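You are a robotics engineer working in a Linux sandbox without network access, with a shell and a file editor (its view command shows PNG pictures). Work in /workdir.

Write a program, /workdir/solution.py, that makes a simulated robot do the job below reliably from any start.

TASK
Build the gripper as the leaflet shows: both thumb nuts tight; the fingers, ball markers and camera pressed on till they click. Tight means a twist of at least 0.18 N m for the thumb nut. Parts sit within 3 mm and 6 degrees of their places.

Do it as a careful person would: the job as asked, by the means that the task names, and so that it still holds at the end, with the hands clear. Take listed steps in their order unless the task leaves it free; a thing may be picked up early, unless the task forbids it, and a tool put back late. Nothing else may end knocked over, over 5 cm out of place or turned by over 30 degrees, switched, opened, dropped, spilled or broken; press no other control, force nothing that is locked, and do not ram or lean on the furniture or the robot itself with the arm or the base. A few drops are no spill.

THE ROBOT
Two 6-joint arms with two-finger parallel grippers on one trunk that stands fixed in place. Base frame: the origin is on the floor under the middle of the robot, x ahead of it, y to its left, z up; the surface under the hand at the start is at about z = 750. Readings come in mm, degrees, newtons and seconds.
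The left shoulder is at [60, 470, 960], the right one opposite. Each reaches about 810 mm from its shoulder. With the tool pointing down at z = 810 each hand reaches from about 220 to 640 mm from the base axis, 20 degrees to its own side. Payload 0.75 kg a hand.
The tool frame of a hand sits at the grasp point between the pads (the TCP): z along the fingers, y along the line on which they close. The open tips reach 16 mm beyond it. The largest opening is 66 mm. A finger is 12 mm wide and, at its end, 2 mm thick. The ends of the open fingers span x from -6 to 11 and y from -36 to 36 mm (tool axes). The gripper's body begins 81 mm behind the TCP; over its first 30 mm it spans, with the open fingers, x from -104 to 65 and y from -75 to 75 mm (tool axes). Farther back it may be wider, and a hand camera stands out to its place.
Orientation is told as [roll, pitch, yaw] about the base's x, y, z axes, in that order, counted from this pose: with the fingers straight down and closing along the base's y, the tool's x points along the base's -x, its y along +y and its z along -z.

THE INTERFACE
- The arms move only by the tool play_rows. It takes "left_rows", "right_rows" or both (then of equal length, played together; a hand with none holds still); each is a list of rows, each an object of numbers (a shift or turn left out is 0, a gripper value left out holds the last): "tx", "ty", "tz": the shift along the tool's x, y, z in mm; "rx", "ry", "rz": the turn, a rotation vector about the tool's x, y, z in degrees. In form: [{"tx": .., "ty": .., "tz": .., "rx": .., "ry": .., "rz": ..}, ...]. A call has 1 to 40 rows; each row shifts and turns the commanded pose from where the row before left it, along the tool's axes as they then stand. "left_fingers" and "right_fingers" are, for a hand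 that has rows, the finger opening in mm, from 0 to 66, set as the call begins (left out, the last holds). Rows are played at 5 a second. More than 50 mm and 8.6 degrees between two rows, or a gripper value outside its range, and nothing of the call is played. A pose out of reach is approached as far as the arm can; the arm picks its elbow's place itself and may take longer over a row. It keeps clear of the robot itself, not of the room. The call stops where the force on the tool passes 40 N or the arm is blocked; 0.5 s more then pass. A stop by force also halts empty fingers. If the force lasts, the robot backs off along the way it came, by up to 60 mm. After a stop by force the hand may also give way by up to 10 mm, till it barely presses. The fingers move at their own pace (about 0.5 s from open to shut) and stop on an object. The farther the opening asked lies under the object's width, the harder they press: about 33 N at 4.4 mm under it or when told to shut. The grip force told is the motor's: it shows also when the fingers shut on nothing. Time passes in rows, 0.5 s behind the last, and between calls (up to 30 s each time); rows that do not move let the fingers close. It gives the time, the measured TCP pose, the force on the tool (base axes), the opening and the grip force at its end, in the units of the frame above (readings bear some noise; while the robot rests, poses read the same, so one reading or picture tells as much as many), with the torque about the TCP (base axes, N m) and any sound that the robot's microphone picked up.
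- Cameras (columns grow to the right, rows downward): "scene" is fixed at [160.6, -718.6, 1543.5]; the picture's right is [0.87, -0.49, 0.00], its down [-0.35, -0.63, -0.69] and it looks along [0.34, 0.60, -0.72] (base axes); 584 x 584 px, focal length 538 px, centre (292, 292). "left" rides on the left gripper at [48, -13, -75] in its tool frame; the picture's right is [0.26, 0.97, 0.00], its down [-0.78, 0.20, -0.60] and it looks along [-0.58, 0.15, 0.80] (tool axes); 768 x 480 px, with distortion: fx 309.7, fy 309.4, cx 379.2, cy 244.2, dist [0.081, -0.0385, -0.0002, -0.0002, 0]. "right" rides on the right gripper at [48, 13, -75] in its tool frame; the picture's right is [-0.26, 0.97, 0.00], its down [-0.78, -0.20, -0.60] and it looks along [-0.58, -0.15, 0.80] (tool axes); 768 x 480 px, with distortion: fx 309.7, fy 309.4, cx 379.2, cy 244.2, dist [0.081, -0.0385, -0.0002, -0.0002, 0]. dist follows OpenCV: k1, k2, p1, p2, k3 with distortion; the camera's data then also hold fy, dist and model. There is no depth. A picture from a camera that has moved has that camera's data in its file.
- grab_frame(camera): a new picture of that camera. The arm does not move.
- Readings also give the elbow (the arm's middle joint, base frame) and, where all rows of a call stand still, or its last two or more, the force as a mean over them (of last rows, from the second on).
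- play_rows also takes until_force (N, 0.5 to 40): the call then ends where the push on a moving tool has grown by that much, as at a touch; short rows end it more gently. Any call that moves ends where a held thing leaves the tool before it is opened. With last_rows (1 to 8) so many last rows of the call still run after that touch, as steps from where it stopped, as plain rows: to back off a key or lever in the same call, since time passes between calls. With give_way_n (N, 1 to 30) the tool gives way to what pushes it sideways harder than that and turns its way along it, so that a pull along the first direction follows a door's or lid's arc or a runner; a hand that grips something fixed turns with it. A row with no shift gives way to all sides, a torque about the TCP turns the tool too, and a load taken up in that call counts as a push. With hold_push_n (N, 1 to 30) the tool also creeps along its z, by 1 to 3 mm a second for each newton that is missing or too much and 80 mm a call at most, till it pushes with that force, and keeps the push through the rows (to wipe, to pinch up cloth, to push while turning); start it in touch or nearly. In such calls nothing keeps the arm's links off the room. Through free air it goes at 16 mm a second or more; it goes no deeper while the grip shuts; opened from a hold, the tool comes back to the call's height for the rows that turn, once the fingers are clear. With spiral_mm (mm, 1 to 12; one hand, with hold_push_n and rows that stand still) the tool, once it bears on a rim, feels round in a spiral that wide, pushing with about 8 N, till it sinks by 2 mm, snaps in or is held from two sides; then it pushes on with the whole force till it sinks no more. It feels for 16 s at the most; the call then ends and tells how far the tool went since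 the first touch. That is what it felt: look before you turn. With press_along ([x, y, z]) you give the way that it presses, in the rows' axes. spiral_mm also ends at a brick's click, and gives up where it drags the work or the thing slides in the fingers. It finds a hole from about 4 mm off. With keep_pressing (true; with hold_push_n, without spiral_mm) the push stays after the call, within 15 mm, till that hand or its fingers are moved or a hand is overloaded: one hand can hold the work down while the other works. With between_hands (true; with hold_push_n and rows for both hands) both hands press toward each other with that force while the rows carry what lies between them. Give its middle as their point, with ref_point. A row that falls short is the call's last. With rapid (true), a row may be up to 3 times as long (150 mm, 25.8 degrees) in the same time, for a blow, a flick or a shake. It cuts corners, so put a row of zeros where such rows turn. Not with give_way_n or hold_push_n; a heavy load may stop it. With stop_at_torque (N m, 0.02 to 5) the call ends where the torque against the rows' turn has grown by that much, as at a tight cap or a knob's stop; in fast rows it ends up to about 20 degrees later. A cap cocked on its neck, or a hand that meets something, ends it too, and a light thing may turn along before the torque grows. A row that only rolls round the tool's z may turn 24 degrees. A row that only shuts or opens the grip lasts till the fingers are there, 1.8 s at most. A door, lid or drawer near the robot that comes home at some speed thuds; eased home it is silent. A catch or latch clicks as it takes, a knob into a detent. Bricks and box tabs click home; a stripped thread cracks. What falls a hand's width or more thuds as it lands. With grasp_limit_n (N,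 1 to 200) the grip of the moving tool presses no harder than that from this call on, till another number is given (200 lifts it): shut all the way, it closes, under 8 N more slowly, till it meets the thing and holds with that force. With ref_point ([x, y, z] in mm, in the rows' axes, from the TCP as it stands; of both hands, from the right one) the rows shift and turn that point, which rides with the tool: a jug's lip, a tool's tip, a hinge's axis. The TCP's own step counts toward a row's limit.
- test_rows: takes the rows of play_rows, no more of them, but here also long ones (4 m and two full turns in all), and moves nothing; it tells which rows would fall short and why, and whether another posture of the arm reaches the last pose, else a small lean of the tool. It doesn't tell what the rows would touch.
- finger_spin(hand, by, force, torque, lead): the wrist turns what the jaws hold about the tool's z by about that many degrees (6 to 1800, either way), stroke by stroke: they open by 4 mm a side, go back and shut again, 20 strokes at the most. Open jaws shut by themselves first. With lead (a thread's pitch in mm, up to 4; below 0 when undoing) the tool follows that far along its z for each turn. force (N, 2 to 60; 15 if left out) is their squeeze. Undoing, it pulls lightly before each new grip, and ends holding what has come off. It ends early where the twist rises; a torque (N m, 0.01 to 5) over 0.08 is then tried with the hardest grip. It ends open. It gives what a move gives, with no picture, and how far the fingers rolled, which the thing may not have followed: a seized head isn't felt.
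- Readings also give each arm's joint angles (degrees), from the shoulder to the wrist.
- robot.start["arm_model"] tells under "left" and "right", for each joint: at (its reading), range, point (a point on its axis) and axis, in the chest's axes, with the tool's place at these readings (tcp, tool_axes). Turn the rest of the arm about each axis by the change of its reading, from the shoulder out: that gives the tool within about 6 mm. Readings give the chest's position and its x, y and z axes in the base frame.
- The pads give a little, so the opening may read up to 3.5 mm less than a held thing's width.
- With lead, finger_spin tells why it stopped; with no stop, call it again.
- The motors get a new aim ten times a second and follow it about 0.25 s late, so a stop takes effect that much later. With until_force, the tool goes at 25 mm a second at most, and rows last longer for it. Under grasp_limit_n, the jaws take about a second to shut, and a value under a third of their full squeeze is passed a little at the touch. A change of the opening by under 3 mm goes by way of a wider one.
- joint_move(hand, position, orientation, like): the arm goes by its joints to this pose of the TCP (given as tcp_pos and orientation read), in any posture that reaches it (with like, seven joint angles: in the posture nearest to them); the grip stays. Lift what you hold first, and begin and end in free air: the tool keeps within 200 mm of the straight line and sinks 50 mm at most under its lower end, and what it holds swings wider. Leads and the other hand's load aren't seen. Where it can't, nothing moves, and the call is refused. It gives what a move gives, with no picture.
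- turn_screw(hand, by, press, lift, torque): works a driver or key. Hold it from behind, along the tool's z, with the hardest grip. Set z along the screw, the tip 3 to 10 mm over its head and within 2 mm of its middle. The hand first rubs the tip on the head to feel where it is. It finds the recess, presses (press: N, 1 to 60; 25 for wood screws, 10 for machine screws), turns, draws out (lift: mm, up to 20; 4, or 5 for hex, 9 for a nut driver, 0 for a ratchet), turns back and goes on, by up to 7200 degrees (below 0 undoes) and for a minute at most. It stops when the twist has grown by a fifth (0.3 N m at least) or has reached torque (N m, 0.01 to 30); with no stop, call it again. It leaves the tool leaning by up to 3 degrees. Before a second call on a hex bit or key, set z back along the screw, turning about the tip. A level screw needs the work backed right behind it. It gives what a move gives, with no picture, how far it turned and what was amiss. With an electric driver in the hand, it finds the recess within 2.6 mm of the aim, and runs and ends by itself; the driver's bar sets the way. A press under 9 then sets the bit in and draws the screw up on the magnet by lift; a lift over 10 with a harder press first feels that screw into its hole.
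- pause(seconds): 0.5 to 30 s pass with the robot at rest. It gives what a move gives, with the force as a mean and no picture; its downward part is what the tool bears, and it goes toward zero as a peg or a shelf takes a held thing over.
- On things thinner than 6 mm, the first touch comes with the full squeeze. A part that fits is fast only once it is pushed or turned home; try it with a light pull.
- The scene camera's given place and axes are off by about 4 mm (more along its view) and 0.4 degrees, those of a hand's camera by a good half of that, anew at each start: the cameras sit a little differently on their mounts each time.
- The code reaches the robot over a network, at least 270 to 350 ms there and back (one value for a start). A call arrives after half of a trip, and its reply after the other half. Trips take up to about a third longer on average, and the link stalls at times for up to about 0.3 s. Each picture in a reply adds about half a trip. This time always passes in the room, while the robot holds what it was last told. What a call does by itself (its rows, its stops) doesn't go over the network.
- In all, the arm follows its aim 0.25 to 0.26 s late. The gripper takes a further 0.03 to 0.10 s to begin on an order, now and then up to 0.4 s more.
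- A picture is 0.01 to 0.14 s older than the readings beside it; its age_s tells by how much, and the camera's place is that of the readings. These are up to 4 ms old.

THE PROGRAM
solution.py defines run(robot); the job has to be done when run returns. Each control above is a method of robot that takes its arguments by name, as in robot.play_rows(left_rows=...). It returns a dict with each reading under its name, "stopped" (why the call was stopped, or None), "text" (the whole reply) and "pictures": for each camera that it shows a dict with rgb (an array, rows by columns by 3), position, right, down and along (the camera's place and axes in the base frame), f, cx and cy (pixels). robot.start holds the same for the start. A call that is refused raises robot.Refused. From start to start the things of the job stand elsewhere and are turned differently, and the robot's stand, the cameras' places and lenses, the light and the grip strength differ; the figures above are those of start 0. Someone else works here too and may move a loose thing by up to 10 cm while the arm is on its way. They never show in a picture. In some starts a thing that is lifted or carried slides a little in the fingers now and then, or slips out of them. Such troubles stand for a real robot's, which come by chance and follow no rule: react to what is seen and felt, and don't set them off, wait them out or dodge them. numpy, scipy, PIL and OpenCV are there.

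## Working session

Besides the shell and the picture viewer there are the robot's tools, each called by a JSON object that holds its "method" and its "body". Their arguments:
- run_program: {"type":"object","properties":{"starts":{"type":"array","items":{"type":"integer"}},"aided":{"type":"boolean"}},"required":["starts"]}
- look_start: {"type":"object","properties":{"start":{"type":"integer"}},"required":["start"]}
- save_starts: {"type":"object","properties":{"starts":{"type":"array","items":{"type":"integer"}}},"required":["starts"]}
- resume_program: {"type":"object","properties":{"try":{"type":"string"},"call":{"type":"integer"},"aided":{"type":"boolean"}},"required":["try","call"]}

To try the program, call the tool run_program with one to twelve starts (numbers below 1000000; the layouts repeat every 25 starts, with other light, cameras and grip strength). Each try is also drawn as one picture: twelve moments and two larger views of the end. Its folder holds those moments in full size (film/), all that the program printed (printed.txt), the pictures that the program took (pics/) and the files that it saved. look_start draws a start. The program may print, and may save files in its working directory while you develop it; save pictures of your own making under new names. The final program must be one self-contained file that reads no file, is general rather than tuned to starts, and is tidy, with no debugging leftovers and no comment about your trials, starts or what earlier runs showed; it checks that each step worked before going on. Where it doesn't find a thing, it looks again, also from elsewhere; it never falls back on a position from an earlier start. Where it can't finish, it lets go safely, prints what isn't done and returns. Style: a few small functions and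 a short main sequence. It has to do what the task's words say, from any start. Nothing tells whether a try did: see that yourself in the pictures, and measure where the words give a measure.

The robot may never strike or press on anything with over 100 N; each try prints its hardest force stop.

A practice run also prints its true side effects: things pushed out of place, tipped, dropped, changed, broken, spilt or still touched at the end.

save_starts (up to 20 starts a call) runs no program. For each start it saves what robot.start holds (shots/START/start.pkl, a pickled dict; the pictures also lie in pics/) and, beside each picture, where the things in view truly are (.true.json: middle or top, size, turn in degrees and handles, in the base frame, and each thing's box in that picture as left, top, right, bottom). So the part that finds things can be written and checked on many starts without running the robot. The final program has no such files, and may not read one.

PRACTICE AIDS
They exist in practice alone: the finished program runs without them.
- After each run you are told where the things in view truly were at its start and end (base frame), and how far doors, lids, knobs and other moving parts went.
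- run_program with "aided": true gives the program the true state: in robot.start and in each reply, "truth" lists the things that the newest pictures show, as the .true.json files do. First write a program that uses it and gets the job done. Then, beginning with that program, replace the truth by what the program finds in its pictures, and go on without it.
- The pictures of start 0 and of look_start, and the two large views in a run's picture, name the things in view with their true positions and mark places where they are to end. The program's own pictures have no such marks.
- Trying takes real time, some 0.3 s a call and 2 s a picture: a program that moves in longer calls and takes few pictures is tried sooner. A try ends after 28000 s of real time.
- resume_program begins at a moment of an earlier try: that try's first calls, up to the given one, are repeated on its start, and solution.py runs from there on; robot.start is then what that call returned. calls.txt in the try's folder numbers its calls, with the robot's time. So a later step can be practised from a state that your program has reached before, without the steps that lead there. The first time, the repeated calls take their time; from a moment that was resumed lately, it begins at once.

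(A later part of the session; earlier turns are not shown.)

```bash
cd /workdir; cat src/e_find.py src/g_hand.py; sed -n 60,183p src/f_arm.py
```

```text
# ---------------------------------------------------------------- finding


class Cues:
    """A shot, made smaller: how much each pixel looks like each paint, and like an edge of each of eight directions."""

    MARGIN = 120

    def __init__(self, shot, scale):
        image = cv2.resize(shot.smooth, None, fx=scale, fy=scale, interpolation=cv2.INTER_AREA)
        free = cv2.resize(shot.free.astype(np.float32), None, fx=scale, fy=scale, interpolation=cv2.INTER_AREA) > 0.9
        self.scale = scale
        self.paints = self.padded(paint_maps(image / shot.white) * free)
        ways = edge_maps(image, shot.grain * scale) * free
        self.edges = self.padded(ways - 0.5 * np.roll(ways, 4, axis=0))
        self.busy = self.padded(np.minimum(*(np.array([cv2.blur(way, (11, 11)) for way in half]) for half in (ways[:4], ways[4:]))).max(0)[None])[0]

    def padded(self, maps):
        return np.pad(maps.astype(np.float32), ((0, 0), (self.MARGIN,) * 2, (self.MARGIN,) * 2))

    def cells(self, pixels, reach=0):
        """Rows and columns of the maps for pixels of the shot."""
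        cells = ((pixels[..., ::-1] + 0.5) * self.scale - 0.5).round().astype(int) + self.MARGIN
        return cells.clip(reach, np.array(self.busy.shape) - reach - 1)


def cues_of(shot, scale):
    if scale not in shot.cues:
        shot.cues[scale] = Cues(shot, scale)
    return shot.cues[scale]


def paint_maps(image):
    hue, purity, light = np.moveaxis(cv2.cvtColor(image.astype(np.float32), cv2.COLOR_RGB2HSV), 2, 0)
    grey = np.interp(purity * np.minimum(light / 0.3, 1), (0.22, 0.38), (1, 0))

    def tint(middle, width, least):
        return np.interp(np.abs(wrap(hue - middle)), (width, width + 7), (1, 0)) * np.interp(purity, (least - 0.12, least), (0, 1))

    return np.array([grey, grey * np.interp(light, (0.3, 0.45), (1, 0)), grey * np.interp(light, (0.4, 0.6), (0, 1)),
                     tint(48, 11, 0.35), tint(23, 8, 0.45), tint(358, 11, 0.42), tint(220, 14, 0.5), tint(135, 35, 0.28)])


def edge_maps(image, grain):
    along, down = (cv2.Sobel(image, cv2.CV_32F, *order) / 8 for order in ((1, 0), (0, 1)))
    xx, yy, xy = (along * along).mean(2), (down * down).mean(2), (along * down).mean(2)
    energy, angle = np.hypot(xx - yy, 2 * xy), 0.5 * np.arctan2(2 * xy, xx - yy)
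    strength = energy / (energy + (1.2 * grain + 0.018 * image.mean(2)) ** 2)
    return np.array([cv2.dilate(strength * np.cos(angle - k * math.pi / 8) ** 8, np.ones((3, 3))) for k in range(8)])


def seen_spots(shot, shape, pose, others=()):
    """The pixels and paints of the spots of a shape that face the camera."""
    local = inv(shot.pose) @ pose
    eye = inv(local)[:3, 3]
    rays = eye - shape.spots[:, :3]
    spots = shape.spots[(rays * shape.spots[:, 3:6]).sum(1) > 0.2 * np.linalg.norm(rays, axis=1)]
    for other, other_pose in [(shape, pose), *others]:
        if len(spots):
            to_other = inv(other_pose) @ pose
            spots = spots[~other.hides(apply(to_other, spots[:, :3]), apply(to_other, eye))]
    return shot.pixels(apply(local, spots[:, :3])), spots[:, 6].astype(int)


def colour_match(shot, shape, pose, others=()):
    pixels, paint = seen_spots(shot, shape, pose, others)
    shown = shot.sees(pixels)
    if shown.sum() < 3:
        return 0.5
    cues = cues_of(shot, 1.0)
    rows, columns = cues.cells(pixels[shown]).T
    return float(cues.paints[paint[shown], rows, columns].mean())


def slide_template(shot, cues, shape, pose, reach):
    """Move the shape's look across the picture, up to `reach` cells each way. Gives the best score and its shift in pixels."""
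    _, pixels, normal, _, weight = outline(shot, shape, pose, every=len(shape.edges) // 130 + 1, whole=True)
    spots, paint = seen_spots(shot, shape, pose)
    every = len(spots) // 14 + 1
    way = (np.arctan2(normal[:, 1], normal[:, 0]) * 8 / np.pi).round().astype(int) % 8
    score = 0
    for maps, layer, where, share in ((cues.edges, way, pixels, 0.6 * weight / (weight.sum() + 1e-9)),
                                      (cues.paints, paint[::every], spots[::every], np.full(len(paint[::every]), 0.4 / max(1, len(paint[::every]))))):
        rows, columns = (cues.cells(where, reach) - reach).T
        windows = np.lib.stride_tricks.sliding_window_view(maps, (2 * reach + 1,) * 2, axis=(1, 2))
        score = score + np.tensordot(share.astype(np.float32), windows[layer, rows, columns], 1)
    row, column = np.unravel_index(score.argmax(), score.shape)
    return float(score[row, column]), np.array([column - reach, row - reach]) / cues.scale


def scan(shot, kind, spots, rests):
    """Rough poses for a kind of part near these spots of the table: (score, pose), best first."""
    shape, size, spacing, found = kind.shape, kind.shape.size, kind.spacing, []
    for spot in spots:
        seen = apply(inv(shot.pose), spot + (0, 0, min(shape.middle[2], 25)))
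        pixel, zoom = shot.pixels(seen), shot.focal[0] / max(seen[2], 40)
        if seen[2] < 40 or not shot.sees(pixel + zoom * spacing / 2 * np.array([[0, 0], [1, 0], [-1, 0], [0, 1], [0, -1]])).any():
            continue
        cues = cues_of(shot, min(1.0, 2.0 ** round(math.log2(kind.detail / (size * zoom)))))
        reach = min(int(0.62 * spacing * zoom * cues.scale) + 2, 50)
        wide = reach + int(0.3 * size * zoom * cues.scale)
        row, column = cues.cells(pixel, wide)
        around = np.s_[row - wide:row + wide + 1, column - wide:column + wide + 1]
        if cues.busy[around].max() < 0.15 or cv2.blur(cues.paints[PAINTS.index(kind.paint)][around], (3, 3)).max() < 0.5:
            continue
        for rest in rests:
            upright = abs(rest[2, 2]) > 0.99
            span = 360 if not upright else 360 / kind.turns if kind.turns else 1
            for yaw in np.arange(0, span, 6 if kind.long else 10):
                pose = shift(*spot) @ turn(z=yaw) @ rest
                score, offset = slide_template(shot, cues, shape, pose, reach)
                found.append((score, moved_in_picture(shot, pose, apply(pose, shape.middle), offset)))
    return sorted(found, key=lambda item: -item[0])


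def moved_in_picture(shot, pose, point, offset):
    """The pose, shifted level so that its point moves by this offset in the picture."""
    pixel = shot.pixels(apply(inv(shot.pose), point)) + offset
    ray = shot.pose[:3, :3] @ np.r_[(pixel - shot.centre) / shot.focal, 1]
    return shift(*(shot.pose[:3, 3] + ray * (point[2] - shot.pose[2, 3]) / min(ray[2], -0.05) - point)) @ pose


def rest_poses(kind, fallen):
    """The ways that a part can lie, with its middle over the origin."""
    shape, rests = kind.shape, []
    for way in [np.eye(4)] + [turn(*angles) for angles in kind.falls] * fallen:
        corners = apply(way, corners_of(shape))
        rests.append(shift(*-apply(way, shape.middle)[:2], -corners[:, 2].min()) @ way)
    return rests


def corners_of(shape):
    """Points on the outside of a shape's blocks: their corners, or eight round each end."""
    points = []
    for *block, is_round in shape.blocks:
        ring = [(np.cos(a), np.sin(a)) for a in np.arange(8) * np.pi / 4] if is_round else itertools.product((-1, 1), repeat=2)
        points += [np.array(block[:3]) + np.array(block[3:]) * (x, y, z) for x, y in ring for z in (-1, 1)]
    return np.array(points)


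class Thing:
    """A part as it was seen."""

    def __init__(self, kind, pose, score=0.0):
        self.kind, self.shape, self.pose, self.score = kind, kind.shape, pose, score
        self.sure = score > (0.66 if self.upright else 0.72)
        self.looks = 0    # close looks that have agreed on its pose
        self.missed = []  # tool poses at which a grasp has failed

    @property
    def upright(self):
        return self.pose[2, 2] > 0.9

    @property
    def middle(self):
        return apply(self.pose, self.shape.middle)

    def off(self, pose):
        """How far (mm, degrees) it lies from a pose, not counting turns after which it looks the same."""
        angles = [gap_between(self.pose @ same, pose)[1] for same in alike(self.kind)]
        return (norm(self.middle - apply(pose, self.shape.middle)),
                min(angles) if self.kind.turns else acos(self.pose[:3, 2] @ pose[:3, 2]))


def alike(kind):
    """The turns after which a part looks the same."""
    count = kind.turns or 24
    return [turn(z=360 * k / count) for k in range(count)]


def fit_thing(shot, kind, pose, others=()):
    """Fit a rough pose of a part that lies about."""
    stands = pose[2, 2] > 0.99 and pose[2, 3] < TABLE + kind.wobble[0] + 7
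    loose = kind.wobble if stands else np.maximum(kind.wobble, (4, 8))
    prior = belief(pose, 12, 12, loose[0], loose[1], loose[1], 10, axes=np.eye(4))
    pose, match, _ = refine(shot, [(kind.shape, np.eye(4))], pose, prior, others, spans=(9, 5, 3, 2))
    shown = len(outline(shot, kind.shape, pose, others)[0]) / (len(outline(shot, kind.shape, pose, whole=True)[0]) + 1e-9)
    colour = colour_match(shot, kind.shape, pose, others)
    return Thing(kind, pose, match * min(1, 0.35 + 0.8 * colour) * min(1, 0.4 + 0.8 * shown) - 0.003 * surprise(pose, prior))


def spots_near(middle, radius, spacing, level=TABLE):
    steps = spacing * np.arange(-(radius // spacing) - 1, radius // spacing + 2)
    return [np.array([middle[0] + x, middle[1] + y, level]) for x in steps for y in steps if math.hypot(x, y) < radius + spacing / 2]


def detect(shot, kind, spots, fallen=False, count=4, others=()):
    """Things of this kind near these spots of the table, best first."""
    rough = []
    for score, pose in scan(shot, kind, [spot + (0, 0, kind.wobble[0]) for spot in spots], rest_poses(kind, fallen)):
        if score < 0.4 or len(rough) == 3 * count:
            break
        near = [other for other in rough if norm(apply(other, kind.shape.middle) - apply(pose, kind.shape.middle)) < 25]
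        if len(near) < (3 if count > 2 else 6) and all(max(np.divide(gap_between(other, pose), (5, 15))) > 1 for other in near):
            rough.append(pose)
    return distinct([fit_thing(shot, kind, pose, others) for pose in rough])


def distinct(things):
    """The things, best first, without those that stand where a better one does."""
    kept = []
    for thing in sorted(things, key=lambda thing: -thing.score - 0.04 * thing.upright):
        if not any(overlap(thing, other) for other in kept):
            kept.append(thing)
    return kept


def overlap(a, b):
    def inside(one, other):
        return (np.abs(apply(inv(other.pose), one.middle) - other.shape.middle) < other.shape.high - other.shape.middle + 4).all()
    return inside(a, b) or inside(b, a)


def find_leaflet(picture):
    """The leaflet, which leans back facing the robot, by the layout of its print."""
    shot, layout, found = Shot(picture, camera_pose(picture)), np.ones((60, 84), np.float32), []
    for left, right, low, high in LEAFLET_PRINT:
        layout[low // 5:high // 5, left // 5 + 42:right // 5 + 42] = 0
    layout, grey = cv2.GaussianBlur(layout, (0, 0), 1), cv2.GaussianBlur((shot.rgb / shot.white).min(2).clip(0.45, 1), (0, 0), 1.2)
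    across, up = np.meshgrid(np.arange(-548, 550, 5), np.arange(2, 300, 5))
    for x, yaw in itertools.product(range(540, 840, 8), range(-105, -74, 2)):
        plane = shift(x, 0, TABLE) @ turn(z=yaw) @ turn(x=63)
        pixels = shot.pixels(apply(inv(shot.pose) @ plane, np.dstack([across, up, 0 * up])))
        scores = cv2.matchTemplate(cv2.remap(grey, pixels.astype(np.float32), None, cv2.INTER_LINEAR), layout, cv2.TM_CCOEFF_NORMED)
        found.append(Thing(LEAFLET, plane @ shift(5 * scores.argmax() - 340), float(scores.max())))
    return max(found, key=lambda thing: thing.score)

# ---------------------------------------------------------------- the hand's own shape

# Sections of one finger: z, x from, x to, and its inner and outer side (from the gripping face).
FINGER_SECTIONS = np.array([[16, -5, 8.5, 0, 2.5], [0, -8, 12, 0, 7], [-20, -16, 17, 2, 14], [-40, -25, 23, 4, 21],
                            [-55, -30, 30, 5, 25], [-81, -25, 25, 0, 25]])
FINGER_OUTLINE = np.array([[-2, 0, 16.5], [8, 0, 16.5], [8, 2.5, 16.5], [-28, 9, -53], [-28, 25, -53], [19, 5, -39],
                           [23, 20, -45], [24, 7, -56], [26, 25, -57], [0, 8, -68], [15, 25, -70]])
PAD = np.array([1.5, 0, 8])  # the middle of a grip, from the TCP
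APPROACH = 65.0              # how far back along its fingers the hand waits before a grip


@functools.lru_cache(256)
def hand_balls(opening):
    """Balls (x, y, z, radius) that cover the hand, in the tool's axes."""
    balls = []
    for z in (16, 12, 8, 4, 0, -6, -12, -18, -25, -32, -40, -48, -56, -66, -76):
        low, high, inner, outer = (np.interp(-z, -FINGER_SECTIONS[:, 0], column) for column in FINGER_SECTIONS.T[1:])
        middle, half = (low + high) / 2, (high - low) / 2
        across = [(middle + part * half, inner) for part in (-1, -0.5, 0, 0.5, 1)] + [(middle + part * half, outer) for part in (-0.7, 0, 0.7)]
        balls += [(x, k * (opening / 2 + y), z, 0) for x, y in across for k in (-1, 1)]
    balls += [(x, y, -97, 16) for x in (-12, 12) for y in np.linspace(-61, 61, 9)]
    balls += [(54, y, -78, 14) for y in (-13, 13)] + [(35, 0, -90, 12)]
    balls += [(x, y, z, 22) for x, z in ((-83, -120), (-80, -140), (-50, -145)) for y in (-8, 8)]
    balls += [(0, 0, z, 42) for z in (-135, -170, -205)]
    return np.array(balls, float)


def take_shot(arm):
    """A new picture of the arm's camera, with the fingers marked as hiding what is behind them."""
    reply = arm.robot.grab_frame(camera=arm.side)
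    arm.listen(reply)
    shot = Shot(reply["pictures"][arm.side], arm.camera(), arm.white)
    arm.white = shot.white
    for k in (-1, 1):
        shot.cover(apply(inv(shot.pose) @ arm.pose, (FINGER_OUTLINE + (0, arm.gap / 2, 0)) * (1, k, 1)), 5)
    return shot


def view_pose(arm, target, distance, ray, fits):
    """A tool pose from which the camera sees the target along (about) this ray, clear of the fingers."""
    sight = arm.mount[:3, :3] @ (0, -0.33, 1)
    outward, options = heading(target - shoulder(arm.side)), []
    for swing, tilt, roll in itertools.product((0, -40, 40), range(-10, 65, 10), range(-150, 151, 30)):
        tool = turn(z=outward + swing) @ turn(y=-tilt) @ DOWN @ turn(z=roll)
        way = tool[:3, :3] @ sight / norm(sight)
        tool[:3, 3] = target - distance * way - tool[:3, :3] @ arm.mount[:3, 3]
        cost = strain(arm.side, tool) + (acos(way @ ray / norm(ray)) / 12) ** 2
        if cost < np.inf:
            options.append((cost + np.abs(joints_for(arm.side, tool) - arm.q)[3:].sum() / 150, tool))
    return next((tool for _, tool in sorted(options, key=lambda option: option[0]) if fits(tool)), None)


class Gauge:
    """A Kalman filter for the errors of both arms' readings and for the pose of the base, fed by pictures of the base."""

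    ARM_SPREAD = [0.7, 0.7, 0.7, 2.5, 2.5, 2.5, 2.2, 2.2, 2.2, 0.3, 0.3, 0.3]
    NOISE = np.diag(np.square([0.5, 0.5, 0.5, 0.2, 0.2, 0.12]))

    def __init__(self):
        self.errors = np.zeros(24)
        self.spread = np.diag(np.square(self.ARM_SPREAD * 2 + [40, 40, 2, 0.1, 0.1, 10]))
        self.base = None

    def share(self, side):
        return slice(0, 12) if side == "left" else slice(12, 24)

    def loosen(self, distance, angle):
        self.spread[24:, 24:] += np.diag(np.square([distance, distance, 0, 0, 0, angle]))

    def rates(self, arm):
        """How the base's apparent pose changes with each unknown."""
        rates, seen = np.zeros((6, 30)), inv(self.base) @ arm.camera()
        changes = [twist(seen @ inv(arm.camera(step)) @ self.base) / 0.01 for step in 0.01 * np.eye(12)]
        rates[:, self.share(arm.side)], rates[:, 24:] = np.array(changes).T, np.eye(6)
        return rates

    def prior(self, arm):
        rates = self.rates(arm)
        return self.base, np.linalg.inv(rates @ self.spread @ rates.T + self.NOISE)

    def learn(self, arm, pose, stiffness):
        """Take in a fit that was made with `prior`. Gives the fitted pose as the corrected camera sees it."""
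        weight, seen = self.prior(arm)[1], inv(arm.camera()) @ pose
        gain = self.spread @ self.rates(arm).T @ weight
        change = gain @ twist(inv(self.base) @ pose)
        self.spread -= gain @ (np.linalg.inv(weight) - np.linalg.inv(stiffness)) @ gain.T
        self.spread[:24, :24] += np.diag(np.square(0.015 * np.array(self.ARM_SPREAD * 2)))
        self.errors += change[:24]
        self.base = self.base @ untwist(change[24:])
        return arm.camera() @ seen

def give(side, q, point, force):
    """By how many degrees the commands must lie beyond the joints for the hand to push with this force at this point."""
    frames = links(side, q)
    axes = [frame[:3, 1] if k in (1, 2, 4) else -SIDES[side] * frame[:3, 2] for k, frame in enumerate(frames[:6])]
    torque = [np.cross(point - frame[:3, 3], force) @ axis / 1000 for frame, axis in zip(frames, axes)]
    return np.degrees(torque / STIFFNESS)


def read_pose(reply, side):
    pose = shift(*reply[side + "_tcp_pos"])
    pose[:3, :3] = Rotation.from_euler("xyz", reply[side + "_orientation"], degrees=True).as_matrix()
    return pose @ DOWN


def camera_pose(picture):
    pose = shift(*picture["position"])
    pose[:3, :3] = Rotation.from_matrix(np.array([picture["right"], picture["down"], picture["along"]]).T).as_matrix()
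    return pose


class Trouble(Exception):
    """Something did not work."""


class Stuck(Trouble):
    """An arm did not get where it was sent."""


class Arm:
    """One arm. `errors` holds the offsets of its six joint readings and of its camera's mount."""

    def __init__(self, robot, side, errors):
        self.robot, self.side, self.errors = robot, side, errors
        self.mount = inv(read_pose(robot.start, side)) @ camera_pose(robot.start["pictures"][side])
        self.load, self.origin = None, None  # the part in the jaws, and its pose when it was taken
        self.sag, self.white, self.clicked = SAG, None, False
        self.note(robot.start)
        self.command, self.astray = self.raw, True

    def note(self, reply):
        self.raw = joints_for(self.side, read_pose(reply, self.side))
        self.gap = reply[self.side + "_finger_gap"]
        self.reply = reply
        self.listen(reply)

    def listen(self, reply):
        """Keep track of whether the held part has clicked home, and not come off again."""
        for sound in re.findall(r"\b(snap|pop)\b", reply["text"].partition("heard")[2]):
            self.clicked = sound == "snap"

    @property
    def q(self):
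        return self.raw + self.errors[:6]

    @property
    def pose(self):
        return tool_at(self.side, self.q)

    def camera(self, change=np.zeros(12)):
        return tool_at(self.side, self.q + change[:6]) @ self.mount @ untwist(self.errors[6:] + change[6:])

    def play(self, commands, fingers=None, **options):
        """Send joint commands as rows. False if the robot stopped on the way."""
        rows, last = [], tool_at(self.side, self.command)
        for q in commands:
            goal = tool_at(self.side, q)
            rolls = norm(twist(inv(last) @ goal)[:5]) < 1e-5
            count = int(max(np.divide(gap_between(last, goal), (49, 23.5 if rolls else 8.4)))) + 1
            for pose in [blend(last, goal, (k + 1) / count) for k in range(count)]:
                rows.append(dict(zip(("tx", "ty", "tz", "rx", "ry", "rz"), twist(inv(last) @ pose).round(4).tolist())))
                last = pose
        if fingers is not None:
            options[self.side + "_fingers"] = float(np.clip(fingers, 0, 66))
        for first in range(0, len(rows), 40):
            self.note(self.robot.play_rows(**{self.side + "_rows": rows[first:first + 40]}, **options))
            stopped = bool(self.reply["stopped"]) or "short" in self.reply["text"]
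            self.command, self.astray = self.raw if stopped else commands[-1], self.astray or stopped
            if self.load is not None and (self.gap < 4 or "left the tool" in self.reply["text"]):
                self.origin = None
                raise Trouble("it slipped out of the jaws")
            if stopped:
                return False
        return True

    def jump(self, q):
        """Go by the joints, in free air. This also makes the command known again."""
        command = q - self.errors[:6] + self.sag
        goal = tool_at(self.side, command)
        angles = Rotation.from_matrix((goal @ DOWN)[:3, :3]).as_euler("xyz", degrees=True)
        try:
            self.note(self.robot.joint_move(hand=self.side, position=goal[:3, 3].tolist(), orientation=angles.tolist(),
                                            like=np.insert(command, 2, 0).tolist()))
        except self.robot.Refused:
            log("jump refused")  #LOG
            return
        self.astray = bool(self.reply["stopped"])
        self.command = self.raw if self.astray else command

    def follow(self, path, fingers=None, extra=0.0, **options):
        """Go through these joint angles, with commands that lead each joint by its friction, and by `extra` more."""
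        lead, here, commands = np.clip(self.command - self.raw, self.sag - 1.6 * FRICTION, self.sag + 1.6 * FRICTION), self.q, []
        for q in path:
            lead = np.clip(lead + 2.5 * (q - here), np.minimum(lead, self.sag - FRICTION), np.maximum(lead, self.sag + FRICTION))
            commands.append(q - self.errors[:6] + lead)
            here = q
        return self.play(np.array(commands) + extra, fingers, **options)

    def line(self, goal, step=20.0, start=None, angle=6.0):
        """Joint angles along a straight line of the tool."""
        start = self.pose if start is None else start
        count = int(max(np.divide(gap_between(start, goal), (step, angle)))) + 1
        return [joints_for(self.side, blend(start, goal, (k + 1) / count)) for k in range(count)]

    def slide(self, goal, step=20.0):
        return self.follow(self.line(goal, step))

    def set_fingers(self, opening):
        self.play([self.command] * 3, opening)

    def let_go(self, opening):
        """Open the jaws, with the joints pushing neither way."""
        self.load = None
        self.play([self.raw + self.sag] * 3, opening)
```

```bash
cd /workdir; cat dev/lg.sh dev/mv.py dev/fz.py; ls runs/025_start112 | head -30; W=170 dev/lg.sh 025_start112 | tail -75
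```

```text
#!/bin/bash
# lg.sh RUN [from-pattern] [exclude]
f=/workdir/runs/$1/log.txt
sed -n "/${2:-.}/,\$p" $f | grep -v " loose \|sweep \|SAVED\|None stops so far\|${3:-zzzz}" | sed 's/np.float64//g; s/  */ /g; s/\[ /[/g; s/ \]/]/g' | cut -c1-${W:-200}
# mv.py RUN name : true positions over time, when they change
import sys,glob,pickle,numpy as np
r,name=sys.argv[1:3];seen=[]
for f in sorted(glob.glob(f'/workdir/runs/{r}/k/*.pkl')):
    for t in pickle.load(open(f,'rb'))['truth'] or []:
        if name in t['name']:
            c=np.array(t['centre']);k=f.split('/')[-1][:4]
            m=[s for s in seen if np.linalg.norm(s[0]-c)<float(sys.argv[3] if len(sys.argv)>3 else 3) and abs(s[4]-(t.get('tilt') or 0))<8]
            if m:m[-1][3]=k
            else:seen.append([c,t['yaw'],k,k,t.get('tilt') or 0])
for s in seen:print(s[2],'-',s[3],s[0],s[1],'tilt',s[4])
# true rack x (base axes) and true finger pose in base axes per call
exec(open('/workdir/dev/env.py').read())
r,a,b=sys.argv[1],int(sys.argv[2]),int(sys.argv[3]);last=None
for f in sorted(glob.glob(f'runs/{r}/k/*.pkl')):
    c=int(f.split('/')[-1][:4])
    if a<=c<=b and c!=last:
        last=c;d=pickle.load(open(f,'rb'));T=d['truth'];B=[t for t in T if t['name']=='gripper base']
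        if not B:continue
        P=inv(true_pose(B[0]))
        print(c,B[0]['centre'][:2],B[0]['yaw'],'pegs',[(P@true_pose(t)@shift(-20,0,26))[:2,3].round(1) for t in T if 'rack' in t['name']],'fingers',[(P@true_pose(t))[:3,3].round(1) for t in T if t['name']=='gripper finger' and norm((P@true_pose(t))[:2,3])<70])
calls.txt
film
film.png
k
log.txt
pics
printed.txt
solution.py
state_after0.pkl
state_after1.pkl
state_after10.pkl
state_after11.pkl
state_after2.pkl
state_after3.pkl
state_after4.pkl
state_after5.pkl
state_after6.pkl
state_after7.pkl
state_after8.pkl
state_after9.pkl
state_base.pkl
state_survey.pkl
826|2128 settle right 0.15 [5.34 1.38 -1.59 0.44 0.15 1.51]
826|2128 settle right 0.14 [-5.34 -0.07 -2.16 0.07 -0.29 0.64]
826|2128 base? 0.28 [345.74 15.44 804.12 -2.83 -5.69 78.81]
829|2152 base? 0.41 [340.79 -14.96 812.82 -1.98 -5.73 75.61]
831|2157 settle left 0.17 [1.93 4.79 0.31 0.98 -0.25 -0.61]
831|2157 settle left 0.16 [-2.95 -4.67 1.03 -0.72 0.21 -0.61]
831|2157 base? 0.26 [334.48 -17.45 826.75 3.62 -8.23 79.01]
834|2176 base? 0.44 [324.97 -21.22 819.74 4.52 2.01 75.64]
836|2180 settle right 0.14 [-1.29 -13.22 0.96 -0.2 -0.19 -0.23]
836|2180 settle right 0.1 [16.93 12.77 0.18 0.05 0.29 -0.3]
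836|2180 base? 0.36 [328.27 -28.64 780.89 -3.36 -12.32 75.07]
838|2189 settle right 0.1 [-1.35 18.56 0.86 0.02 -0.05 -0.32]
838|2189 settle right 0.11 [-11.69 -19.66 2.87 -0.11 0.22 -0.34]
839|2202 Traceback (most recent call last):
 File "solution.py", line 2172, in steps
 try:persist(b,s.kind.name,guarded(lambda _:build(b,s.kind)))
 ~~~~~~~^^^^^^^^^^^^^^^^^^^^^^^^^^^^^^^^^^^^^^^^^^^^^^^^^
 File "solution.py", line 2070, in persist
 if action(attempt):
 ~~~~~~^^^^^^^^^
 File "solution.py", line 2159, in g
 try:return f(attempt)
 ~^^^^^^^^^
 File "solution.py", line 2172, in <lambda>
 try:persist(b,s.kind.name,guarded(lambda _:build(b,s.kind)))
 ~~~~~^^^^^^^^^^
 File "solution.py", line 2035, in build
 plan, step = choose(bench, kind)
 ~~~~~~^^^^^^^^^^^^^
 File "solution.py", line 2003, in choose
 parts, steps, movable = locate(bench, kind), bench.open_steps(kind), True
 ~~~~~~^^^^^^^^^^^^^
 File "solution.py", line 1587, in locate
 for _ in itertools.chain([None], search(bench, kind, bench.lost_at)):
 ~~~~~~~~~~~~~~~^^^^^^^^^^^^^^^^^^^^^^^^^^^^^^^^^^^^^^^^^^^^
 File "solution.py", line 1579, in search
 for _ in looks:
 ^^^^^
 File "solution.py", line 1566, in search_assembly
 find_base(bench)
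 ~~~~~~~~~^^^^^^^
 File "solution.py", line 1361, in find_base
 shot = look(bench, arm, middle, 330, 0.35)
 File "solution.py", line 1324, in look
 go(bench, arm, tool, 66 if arm.load is None else None)
 ~~^^^^^^^^^^^^^^^^^^^^^^^^^^^^^^^^^^^^^^^^^^^^^^^^^^^^
 File "solution.py", line 1295, in go
 travel(bench, other, park_pose(other.side))
 ~~~~~~^^^^^^^^^^^^^^^^^^^^^^^^^^^^^^^^^^^^^
 File "solution.py", line 1303, in travel
 arm.follow(route(arm, goal, bench.things(arm.load)), opening)
 ~~~~~~~~~~^^^^^^^^^^^^^^^^^^^^^^^^^^^^^^^^^^^^^^^^^^^^^^^^^^^
 File "solution.py", line 952, in follow
 return self.play(np.array(commands) + extra, fingers, **options)
 ~~~~~~~~~^^^^^^^^^^^^^^^^^^^^^^^^^^^^^^^^^^^^^^^^^^^^^^^^
 File "solution.py", line 921, in play
 self.note(self.robot.play_rows(**{self.side + "_rows": rows[first:first + 40]}, **options))
 ~~~~~~~~~~~~~~~~~~~~^^^^^^^^^^^^^^^^^^^^^^^^^^^^^^^^^^^^^^^^^^^^^^^^^^^^^^^^^^^^
 File "solution.py", line 2119, in g
 if CLOCK[0]>CAP[0]:CAP[0]=1e9;raise TimeoutError('cap')
 ^^^^^^^^^^^^^^^^^^^^^^^^^
TimeoutError: cap

841|2208 > play_rows None right hand out of reach, approached as far as the arm can: row 16 (row 16: joint 5 at its end (1 is at the shoulder); short by 28.0 mm and 4.0 d
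841|2208 travel stopped clock: 2207.9
left_tcp_pos: [254.4, 550.9, 1083.7]
left_orientation: [-2.9, -3.7, -0.2]
left_force: [-1.3, -1.7, -0.9]
left_ft_torque: [-0.01, -0.09, -0.05]
left_finger_gap: 66.0
left_finger_force: 0.1
left_joint angles: [-26.7, -29.3, 0.0, 113.2, 4.3, 94.2, -26.6]
left_elbow: [-25.1, 427.0, 1250.8] [380.38 -144.86 -187.89 7.96 1.11 51.8]
841|2208 jump refused
842|2214 END rss 289 cpu 276 wall 3347
```

```bash
cd /workdir; sed -n 470,492p runs/025_start119/calls.txt | cut -c1-330; cat dev/harness.py 2>/dev/null | head -120; ls dev
```

```text
470 1174.9 s play_rows
471 1175.2 s grab_frame
472 1178.0 s play_rows
473 1180.5 s play_rows
474 1180.8 s grab_frame
475 1183.6 s play_rows
476 1184.0 s grab_frame
477 1186.0 s play_rows
478 1186.4 s grab_frame
479 1188.9 s play_rows
480 1189.3 s grab_frame
481 1195.3 s play_rows
482 1195.6 s grab_frame
483 1198.1 s play_rows
484 1199.5 s play_rows
485 1199.8 s grab_frame
486 1202.3 s play_rows
487 1203.6 s play_rows
488 1203.9 s grab_frame
489 1206.4 s play_rows
490 1208.1 s play_rows
491 1208.4 s grab_frame
492 1211.2 s play_rows

import pickle, time, os
LOG=open('log.txt','w');np.set_printoptions(precision=2,suppress=True,linewidth=170)
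CALLS=[0];CLOCK=[0];KEPT=[0];LAST={};TRUTH={}
NAMES={'gripper base':BASE,'stepper motor':MOTOR,'driver board':BOARD,'guide deck':DECK,'brass pinion':PINION,'toothed rack':RACK,'slotted cover':COVER,'thumb nut':NUT,'gripper finger':FINGER,'ball marker':MARKER,'wrist camera':CAMERA}
def true_pose(t):
    k=NAMES[t['name']];return shift(*t['centre'])@turn(z=t['yaw']+180*(k in(FINGER,RACK)))@shift(*-k.shape.middle+(0,1.35*(k is RACK),0))
def log(*a):print(f'{CALLS[0]}|{CLOCK[0]:.0f}',*a,file=LOG,flush=True)
def keep(shot,tag,items):
    os.makedirs('k',exist_ok=True);KEPT[0]+=1
    names={id(k.shape):k.name for k in (*PARTS,BASE,LEAFLET)}
    f=f'k/{CALLS[0]:04d}'
    if not os.path.exists(f+'.jpg'):cv2.imwrite(f+'.jpg',LAST['pic']['rgb'][...,::-1],[1,96,cv2.IMWRITE_JPEG_SAMPLING_FACTOR,cv2.IMWRITE_JPEG_SAMPLING_FACTOR_444])
    pickle.dump(dict(pic={k:v for k,v in LAST['pic'].items() if k!='rgb'},pose=shot.pose,white=shot.white,free=np.packbits(shot.free),truth=LAST.get('truth'),items=[(names[id(s)],p) for s,p in items]),open(f'{f}_{KEPT[0]:04d}_{tag}.pkl','wb'))
class Spy:
    def __init__(s,robot):s.r=robot;s.start=robot.start;s.Refused=robot.Refused
    def __getattr__(s,n):
        f=getattr(s.r,n)
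        def g(**k):
            r=f(**k);CALLS[0]+=1;CLOCK[0]=r.get('clock',CLOCK[0])
            if CLOCK[0]>CAP[0]:CAP[0]=1e9;raise TimeoutError('cap')
            if n=='grab_frame' and 'heard' in r['text']:log('   > grab',r['text'][:200])
            if n=='grab_frame':LAST['pic']=r['pictures'][k['camera']];LAST['truth']=r.get('truth')
            for t in r.get('truth') or []:TRUTH.setdefault(t['name'],[]).append(t)
            odd=[l for l in r['text'].splitlines() if 'joints allow' not in l and 'mean force' not in l and not l.split(':')[0].strip().replace('left_','').replace('right_','') in ('clock','tcp_pos','orientation','force','ft_torque','finger_gap','finger_force','joint angles','elbow','chest position','chest axes')]
            if n not in('grab_frame',) and (r.get('stopped') or n not in('play_rows','joint_move') or len(odd)>VERB):log('   >',n,r.get('stopped'),' / '.join(odd)[:500])
            return r
        return g
VERB=0;CAP=[2200]
KINDS={k.name:k for k in (*PARTS,BASE,LEAFLET)}
def save(bench,tag):
    th=lambda t:t and (t.kind.name,t.pose,max(t.score,.67*t.sure))
    pickle.dump(dict(calls=CALLS[0],gauge=bench.gauge.__dict__,leaflet=th(bench.leaflet),loose=[th(t) for t in bench.loose],built=[(STEPS.index(s),p) for s,p in bench.built.items()],
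        arms={s:dict(sag=a.sag,origin=a.origin,mount=a.mount,white=a.white,command=a.command,astray=a.astray,load=th(a.load)) for s,a in bench.arms.items()}),open(f'state_{tag}.pkl','wb'))
    log('SAVED',tag,'cpu',round(time.process_time()))
def restore(robot,path):
    d=pickle.load(open(path,'rb'));b=Bench.__new__(Bench);b.robot=robot;b.gauge=Gauge();b.gauge.__dict__.update(d['gauge']);CALLS[0]=d['calls']
    th=lambda t:t and Thing(KINDS[t[0]],t[1],t[2])
    b.leaflet=th(d['leaflet']);b.loose=[th(t) for t in d['loose']];b.built={STEPS[i]:p for i,p in d['built']};b.lost_at=None;b.moves=0;b.base_lost=False;b.arms={}
    for s,v in d['arms'].items():
        a=Arm.__new__(Arm);a.robot,a.side,a.errors=robot,s,b.gauge.errors[b.gauge.share(s)];a.clicked=False;a.sag=SAG;a.origin=None;a.__dict__.update(v);a.load=th(v['load']);a.note(robot.start);b.arms[s]=a
    return b
def report(bench):
    for t in sorted(bench.loose,key=lambda t:(t.kind.name,-t.score)):
        tt=[x for n,k in NAMES.items() if k is t.kind for x in TRUTH.get(n,[])]
        d=min([norm(np.array(x['centre'])-t.middle) for x in tt],default=-1)
        log('  loose',t.kind.name,round(t.score,2),t.middle.round(),round(heading(t.pose[:3,0])),'up' if t.upright else 'FALLEN','err',round(d,1))
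def mark(bench,tag):save(bench,f'{len(bench.built)}{tag}')
def truth_of(step,place):
    T=LAST.get('truth') or [];B=[t for t in T if t['name']=='gripper base'];P=[t for t in T if NAMES.get(t['name']) is step.kind]
    if not(B and P):return ''
    S=true_pose(B[0])@place;t=min(P,key=lambda t:norm(true_pose(t)[:3,3]-S[:3,3]));d=twist(inv(S)@true_pose(t))
    return f"TRUE {d[:3].round(1)} yaw {wrap(d[5],360/step.kind.turns) if step.kind.turns else 0:.0f} tilt {t.get('tilt')}"
def error_of(thing):
    T=LAST.get('truth') or [];P=[t for t in T if NAMES.get(t['name']) is thing.kind]
    return '' if not P else 'off %.0f'%min(norm(np.array(t['centre'])-thing.middle) for t in P)
def guarded(f,most=7):
    import traceback
    def g(attempt):
        if attempt>=most:raise KeyError('skip')
        try:return f(attempt)
        except (Trouble,TimeoutError):raise
        except Exception as e:
            if 'Refused' in type(e).__name__:raise
            log(traceback.format_exc());raise Trouble('EXCEPTION')
    return g
def steps(b,order=range(14),base=True):
    import traceback,resource
    k='base'
    try:
        if base:persist(b,'base',guarded(lambda a:bring_base_near(b,a)));save(b,'base')
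        for k in order:
            s=STEPS[k];log('=====',k,s.kind.name,'wall',round(time.time()-WALL))
            try:persist(b,s.kind.name,guarded(lambda _:build(b,s.kind)))
            except KeyError:log('SKIPPED',k);print('skipped',k)
            save(b,f'after{k}')
    except Exception:log(traceback.format_exc());print('failed at',k)
    finish(b);log('END rss',resource.getrusage(0).ru_maxrss//1024,'cpu',round(time.process_time()),'wall',round(time.time()-WALL))
WALL=time.time()
def begin(robot):
    robot=Spy(robot);b=Bench(robot);survey(b);report(b);save(b,'survey');return b
START=int(os.getcwd().split('start')[-1]) if 'start' in os.getcwd() else 0
b1.py
b2.py
base0.py
bt.py
build.py
c1.py
c2.py
cal1.py
cal2.py
crops.py
dry.py
ed.py
env.py
env0.py
f1.py
f2.py
f3.py
f4.py
fd.py
fit1.py
fit2.py
fitdim.py
fy.py
fz.py
h1.py
h2.py
harness.py
k.py
k2.py
k3.py
k4.py
k5.py
k6.py
kin.py
kin0.py
kp.py
l2.py
l3.py
lay.py
leaf.py
lg.sh
lint.py
models0.py
mv.py
nl.sh
ny.py
old_arm.py
p1.py
p2.py
r1.py
r1s.py
r2.py
rel.py
t1.py
t2.py
t3.py
tr.py
```

```bash
cd /workdir; W=190 dev/lg.sh 025_start112 '===== 11' | head -90; python dev/mv.py 025_start112 'gripper base' 4 | tail -8
```

```text
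698|1680 ===== 11 ball marker wall 2656
698|1680 plans [((2.2), 12, 'right', -10, 16, 36, [402.0, -1.0, 775.0], np.True_), ((2.2), 12, 'right', -10, 16, 36, [585.0, -557.0, 776.0], np.True_)]
700|1690 refit ball marker [(0.78)] [4.55 1.23 -1.44 0.01 -0.02 0.04] True off 6
702|1695 creep 0.31 [0.36 -0.15 0.66 -0.01 0.21 -0.37]
703|1695 refit ball marker [(0.8)] [-0.13 1.19 -1.96 0.05 0.03 0.06] True off 8
705|1700 at grasp [-0.32 -1.01 0.69 0.2 -0.14 -0.03] gap 14.5 16
707|1703 load ball marker [0.6, 0.63, 0.63] [-0.18 0.29 0.18 0.02 -0.03 -0.03] gap 14.5
710|1714 load ball marker [0.46, 0.5] [-0.09 0.12 0.38 -0.06 0.18 0.01] gap 14.5
710|1714 base right 0.63 [-0.27 1.04 1.62 0.04 0.26 0.13] 6.5
710|1714 line 0.88 [-1.74 -0.78 -10.08 0.15 0.3 -0.2]
711|1718 creep 2.54 [2.21 -1.16 0.26 0.06 0.19 -0.13]
712|1720 creep 1.75 [-0.81 1.13 1.73 0.01 -0.41 0.17]
713|1720 load ball marker [0.46, 0.47] [-0.16 0.07 -0.03 -0.13 -0.09 0.02] gap 14.5
713|1720 base right 0.63 [0.81 -0.48 -0.28 -0.01 -0.06 0.09] 0.7
713|1720 line 1.25 [-0.76 0.62 0.58 0.04 -0.43 0.25]
714|1723 creep 2.02 [1. -1.23 -1.23 0.21 0.56 -0.07]
715|1726 creep 0.13 [0.19 -0.08 0.09 0.01 -0.13 0.05]
716|1726 load ball marker [0.46, 0.47] [-0.07 0.06 0.05 -0.17 -0.12 0.03] gap 14.5
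716|1726 base right 0.61 [0.31 0.21 -0.36 0.06 -0.04 0.02] 0.5
716|1726 line 0.32 [-0.1 -0.24 0.07 -0.16 -0.32 0.09]
717|1729 peck [-0.12 0.1 6.17 0.16 -0.25 0.5] [1.3, 0.8, 3.4] False
718|1729 load ball marker [0.46, 0.49] [0.05 -0.03 0.02 -0.03 0.03 0.] gap 14.5
718|1729 base right 0.62 [-0.14 0.04 -0.13 0.07 -0.04 0.05] 0.2
718|1729 at [0.08 0.12 5.98 0.16 -0.26 0.46]
719|1731 > play_rows None heard: snap
719|1731 lowered [-0.08 0.35 1.31 -0.15 0.14 -0.1] [-0.4, -1.3, 7.2] True
719|1731 height 1.3
721|1735 ===== 12 ball marker wall 2731
721|1735 plans [((3.3), 11, 'left', 20, 16, 36, [402.0, -1.0, 775.0], np.True_)]
724|1753 refit ball marker [(0.24), (0.24)] [-0.06 3.98 -1.71 -0.27 -0.01 -0.32] True off 5
724|1753 TROUBLE ball marker it is not where it was
726|1759 base left 0.7 [-2.57 -0.88 -0.01 -0.07 -0.02 0.14] 2.0
726|1759 plans [((7.5), 11, 'left', 30, 16, 36, [336.0, 36.0, 780.0], np.True_)]
728|1772 refit ball marker [(0.22), (0.57)] [-0.74 1.96 -5.45 6.74 9.85 -0.04] True off 73
730|1777 creep 0.33 [-2.55 0.26 4.35 -0.4 0.05 0.14]
731|1779 creep 0.27 [-0.32 0.01 1.13 0.25 -0.16 -0.21]
732|1779 refit ball marker [(0.49), (0.5)] [2.54 -2.14 -0.89 -0.03 0.19 -0.25] True off 70
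733|1783 creep 2.18 [1.22 -1.65 -4.78 0.38 -0.1 0.3]
734|1785 creep 1.33 [-0.95 0.75 3.74 -0.18 0.26 -0.09]
736|1790 at grasp [-0.27 0.94 -0.15 -0.36 -0.32 0.09] gap 6.6 16
738|1794 > play_rows stopped in row 8 (left hand): the force on the tool passed its limit at 40 N (the readings are from after the stop); the commanded pose is now the measured one stops so 
738|1794 TROUBLE ball marker the grasp missed
738|1794 plans [((5.1), 11, 'left', -20, 16, 36, [343.0, 32.0, 774.0], np.True_)]
741|1809 refit ball marker [(0.08), (0.22)] [-39.22 -1.4 10.63 87.4 -1.4 -1.18] False off 94
741|1809 TROUBLE ball marker it is not where it was
743|1813 base left 0.69 [-0.38 1.35 -0.07 0.14 -0.04 0.27] 1.0
746|1828 refit ball marker [(0.13), (0.48)] [15.34 -7.81 -3.77 -18.63 -46.36 -1.62] False off 24
748|1833 base right 0.74 [0.73 -1.71 0.56 -0.11 0.12 -0.21] 2.5
751|1846 base left 0.71 [0.05 1.78 0.56 0.5 0.05 0.13] 4.5
754|1862 base right 0.68 [0.05 0.12 -0.34 0.16 0.36 -0.25] 3.5
757|1877 plans [((3.3), 11, 'left', 20, 16, 36, [400.0, 5.0, 776.0], np.True_)]
759|1890 refit ball marker [(0.32), (0.35)] [1.28 -2.23 0.76 0.03 0.12 -0.02] True off 5
759|1890 TROUBLE ball marker it is not where it was
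761|1895 base left 0.68 [-0.8 -0.43 0.22 -0.17 -0.16 0.14] 1.4
761|1895 plans [((7.6), 11, 'left', 30, 16, 36, [335.0, 35.0, 780.0], np.True_)]
763|1908 refit ball marker [(0.19), (0.59)] [-0.9 2.48 -4.39 7.5 9.89 0.25] True off 74
763|1908 TROUBLE ball marker it lies otherwise than it seemed
763|1908 plans [((4.1), 11, 'left', 20, 16, 36, [339.0, 34.0, 776.0], np.True_)]
765|1916 refit ball marker [(0.57), (0.56)] [0.52 -2.03 -1.01 -0.05 -0.03 0.13] True off 72
767|1921 creep 0.8 [0.81 0.68 -3.6 0.55 -0.25 0.36]
768|1923 creep 1.33 [0.48 1.11 0.63 -0.13 0.29 -0.22]
769|1923 refit ball marker [(0.54), (0.53)] [-0.66 -0.75 -1.91 -0.12 0.01 0.19] True off 73
772|1931 at grasp [1.27 -0.84 -0.25 0.43 0.18 0.15] gap 17.3 16
773|1933 lowered [4.47 3.24 -12.78 0.24 -1.16 -0.34] [10.9, -14.9, -14.1] False
774|1933 load ball marker [0.18, 0.49] [0.21 0.22 -0.62 -0.02 -11.12 -0.07] gap 6.6
774|1933 base left 0.13 [-1.27 -1.52 -0.1 -0.3 -0.18 -1.32] 7.8
774|1933 base left 0.52 [-1.87 -2.41 -1.62 0.72 0.06 1.43] 18.5
774|1933 height -10.8
775|1936 bear 5 0 [2.69 0.81 -11.59 -0.17 -0.41 -0.84] [-10.1, 11.3, 8.4] False
776|1936 load ball marker [0.28, 0.54] [-0.64 -0.33 4.12 -0.17 7.44 -0.15] gap 6.6
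776|1936 base left 0.18 [-1.18 -1.09 -1.66 -0.22 0.39 -0.5] 11.8
776|1936 base left 0.55 [-1.63 -2.09 -0.07 -0.07 -0.2 0.75] 3.7
776|1936 height -15.5
777|1942 bear 5 2.5 [-0.65 0.28 -15.9 -1.11 0.15 -0.75] [-8.4, 8.1, 4.4] False
778|1942 load ball marker [0.51, 0.57] [0.6 0.05 0.43 0.01 -0.56 0.] gap 6.6
778|1942 base left 0.58 [-0.11 -0.07 -0.15 0.21 -0.14 -0.05] 1.4
778|1942 height -16.2
779|1945 bear 9 0 [-0.87 1.25 -17.13 -0.2 0.12 -0.49] [-6.7, 6.1, 18.4] False
781|1946 load ball marker [0.54, 0.55] [-0.11 -0.05 -0.1 -0.03 -0.01 -0.01] gap 6.6
781|1946 base left 0.57 [0.33 0.11 0.05 0.13 -0.16 0.05] 0.9
781|1946 height -17.1
782|1949 bear 14 0 [-0.49 0.76 -18.02 -0.86 0.2 -0.44] [1.1, -4.0, 23.3] False
784|1951 load ball marker [0.54, 0.55] [0.11 -0.03 0.01 -0.02 -0.03 -0.01] gap 6.6
784|1951 base left 0.55 [0.24 -0.23 -0.83 0.3 0.12 -0.08] 3.9
784|1951 height -17.0
786|1956 > play_rows stopped in row 8 (left hand): the held thing left the tool; the commanded pose is now the measured one stops so far: 1, the hardest at 40 N / stopped in row 8 (left hand
786|1956 TROUBLE ball marker it slipped out of the jaws
791|1966 base left 0.1 [0.7 0.18 -0.2 0.1 -0.03 0.96] 2.8
791|1966 base left 0.1 [0.57 0.38 -0.22 0.12 -0.01 1.19] 2.3
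791|1966 base left 0.13 [-13.03 -4.2 -0.28 -0.18 -0.01 1.93] 3.8
0007 - 0108 [535.  38. 789.] -86.0 tilt 0
0117 - 0769 [298. -26. 789.] -88.0 tilt 0
0774 - 0784 [294. -22. 789.] -87.0 tilt 0
0791 - 0838 [310.   6. 797.] -105.0 tilt 116
```

```bash
cd /workdir; W=190 dev/lg.sh 025_start119 '^46[0-9]|' | head -70; grep -h "heard" runs/025_start*/log.txt | sed 's/.*> //' | cut -c1-80 | sort | uniq -c | sort -rn | head -20
```

```text
460|1150 refit finger [(0.69), (0.68)] [-0.01 -1.07 -0.55 -0.03 0.06 -0.41] True off 9
461|1154 creep 5.14 [0.06 -4.98 -4.2 1.08 0.03 -0.08]
462|1156 creep 2.57 [0.45 -2.45 -2.32 0.58 0.13 0.03]
464|1162 at grasp [0.14 -1.11 -1.29 0.07 -0.02 0.23] gap 15.4 16
466|1164 load finger [0.66] [0.56 0.1 -0.65 0.09 0.43 -0.67] gap 15.4
468|1169 load finger [0.58, 0.58] [0.27 0.05 -0.23 -0.03 -0.54 -0.07] gap 15.4
468|1169 base right 0.76 [-0.21 -0.31 0.24 -0.14 0.19 -0.] 1.3
468|1169 line 4.57 [4.01 3.29 -13.91 0.59 -1.19 0.15]
469|1172 creep 6.07 [4.65 4.24 -1.32 0.29 -0.49 0.32]
470|1175 creep 2.1 [0.17 2.04 1.17 -0.11 0.19 -0.16]
471|1175 load finger [0.57, 0.57] [0.02 0.07 -0.03 -0.11 -0.03 0.] gap 15.4
471|1175 base right 0.73 [0.15 0.27 0.16 -0.01 0.08 0.07] 0.3
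471|1175 line 2.32 [0.33 2.15 1.09 -0.28 0.26 -0.09]
472|1178 creep 0.96 [0.7 -0.68 -1.49 0.11 -0.15 0.08]
473|1180 creep 0.83 [0.18 0.83 -0.08 0.01 -0.14 -0.11]
474|1180 load finger [0.55, 0.56] [0.03 -0.04 0.02 0.09 -0.28 0.06] gap 15.4
474|1180 base right 0.74 [0.15 -0.01 0.22 -0.11 0.1 -0.05] 0.6
474|1180 line 0.93 [0.41 0.97 0.04 0.12 -0.52 -0.1]
475|1184 peck [0.09 -1.24 8.19 0.06 -0.18 0.04] [1.6, 3.1, 2.7] False
476|1184 load finger [0.54, 0.54] [0.09 -0.02 -0.03 0.08 0.01 0.02] gap 15.4
476|1184 base right 0.74 [-0.26 -0.03 0.05 0. 0.11 0.05] 0.3
476|1184 at [-0.18 -1.3 8.4 0.16 -0.07 -0.03]
477|1186 lowered [-0.86 -1.77 0.94 0.08 0.13 0.13] [-1.7, -2.5, 4.5] False
478|1186 load finger [0.52, 0.53] [-0.19 -0.1 0.04 0.02 0.6 0.08] gap 15.0
478|1186 base right 0.7 [0.48 0.15 0.69 -0.25 0.04 -0.26] 3.1
478|1186 height 0.2
479|1189 bear 5 0 [-0.45 -0.98 -0.75 -0.44 -0.51 0.37] [-4.7, -10.0, 9.3] False
480|1189 load finger [0.53, 0.54] [0.09 -0.02 -0.05 0. 0.35 -0.04] gap 15.0
480|1189 base right 0.71 [-0.44 -0.17 -0.33 0.02 0.07 0.26] 0.7
480|1189 height 0.3
481|1195 bear 5 2.5 [-0.06 -1.55 0.5 -0.26 -0.29 0.14] [-5.6, -10.1, 8.8] False
482|1195 load finger [0.54, 0.55] [-0.14 0.01 0.06 0.01 -0.19 0.05] gap 15.0
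482|1195 base right 0.71 [-0.09 0.07 -0.02 0.02 0.05 0.03] 0.1
482|1195 height 0.2
483|1198 bear 9 0 [-0.55 -1.09 0.14 -0.04 -0.07 0.15] [-2.8, -4.7, 15.6] False
485|1200 load finger [0.51, 0.52] [0.1 0.01 -0.06 0.06 0.17 0.01] gap 15.0
485|1200 base right 0.7 [0.26 0.11 -0.1 0.06 -0.03 -0.01] 0.2
485|1200 height 0.2
486|1202 bear 14 0 [0.26 -0.75 0.28 -0.03 0.02 0.05] [-4.6, -7.5, 22.0] False
488|1204 load finger [0.53, 0.53] [-0. 0.05 -0. 0.07 -0.2 -0.02] gap 15.0
488|1204 base right 0.71 [-0.14 0.12 -0.13 0.01 -0.05 -0.06] 0.1
488|1204 height 0.1
489|1206 > play_rows None heard: pop
491|1208 load finger [0.6, 0.57] [-0.05 0.09 0.12 0.44 0.12 0.05] gap 15.4
491|1208 base right 0.72 [0.03 -0.42 -0.28 -0.05 0.04 0.] 0.4
491|1208 line 2.27 [0.98 -1.28 -14.35 0.91 0.32 0.36]
492|1211 creep 2.42 [-2.07 0.64 1.25 -0.51 -0.32 -0.22]
493|1214 creep 0.57 [0.42 -0.33 0.99 0.2 -0.05 0.21]
494|1214 load finger [0.57, 0.54] [0.07 -0.03 0.01 0.12 -0.38 0.12] gap 15.0
494|1214 base right 0.71 [-0.38 0.03 0.01 0.02 0.08 0.01] 0.2
494|1214 line 0.84 [0.49 -0.62 1.19 0.37 -0.37 0.33]
495|1217 peck [-1.39 1.6 14.88 0.56 0.29 0.33] [2.5, 4.8, 9.2] False
496|1220 peck [-0.06 0.02 14.72 0.42 0.47 -0.48] [3.2, 6.7, 11.0] False
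497|1222 peck [-2.21 -0.24 14.75 0.16 0.68 0.22] [1.6, 5.2, 12.1] False
498|1222 load finger [0.57, 0.54] [0.05 0.01 -0.05 -0.07 -0.13 0.04] gap 15.0
498|1222 base right 0.69 [0.07 0.01 0.1 -0.01 -0.01 -0.] 0.0
498|1222 at [-2.19 -0.19 14.66 0. 0.53 0.19]
499|1229 bear 2.5 2.5 [0.09 0.1 14.71 0.2 -0.27 0.21] [-6.3, -11.0, 3.0] False
500|1229 load finger [0.56, 0.54] [0.09 0.09 -0.03 -0.14 -0.38 0.12] gap 15.0
500|1229 base right 0.72 [0.26 0.05 -0.11 -0.06 -0.01 0.06] 0.2
500|1229 at [0.51 0.23 14.9 -0.23 -0.4 0.02]
501|1235 bear 2.5 4 [1.79 -0.89 10.77 -0.21 -0.6 0.3] [-5.6, -11.5, 0.0] False
502|1235 load finger [0.53, 0.53] [0.04 -0.03 -0.01 -0.01 0.04 -0.03] gap 15.0
502|1235 base right 0.7 [0.3 0.05 0.41 0. 0.03 0.01] 0.6
502|1235 at [2.08 -0.88 10.32 -0.12 -0.58 0.31]
503|1238 lowered [-1.49 -0.29 0.67 -0.05 0.2 -0.35] [0.0, 2.3, 4.8] False
504|1238 load finger [0.55, 0.55] [-0.01 -0.06 -0.01 0.09 0.32 0.08] gap 15.0
504|1238 base right 0.72 [-0.29 0.31 -0.05 0.05 -0. -0.09] 0.2
504|1238 height 1.1
505|1240 > play_rows None heard: snap
     42 play_rows None heard: snap
      4 play_rows None heard: pop
      1 play_rows stopped in row 11 (right hand): the held thing left the tool; the comm
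      1 play_rows None heard: snap / stops so far: 2, the hardest at 40 N
```

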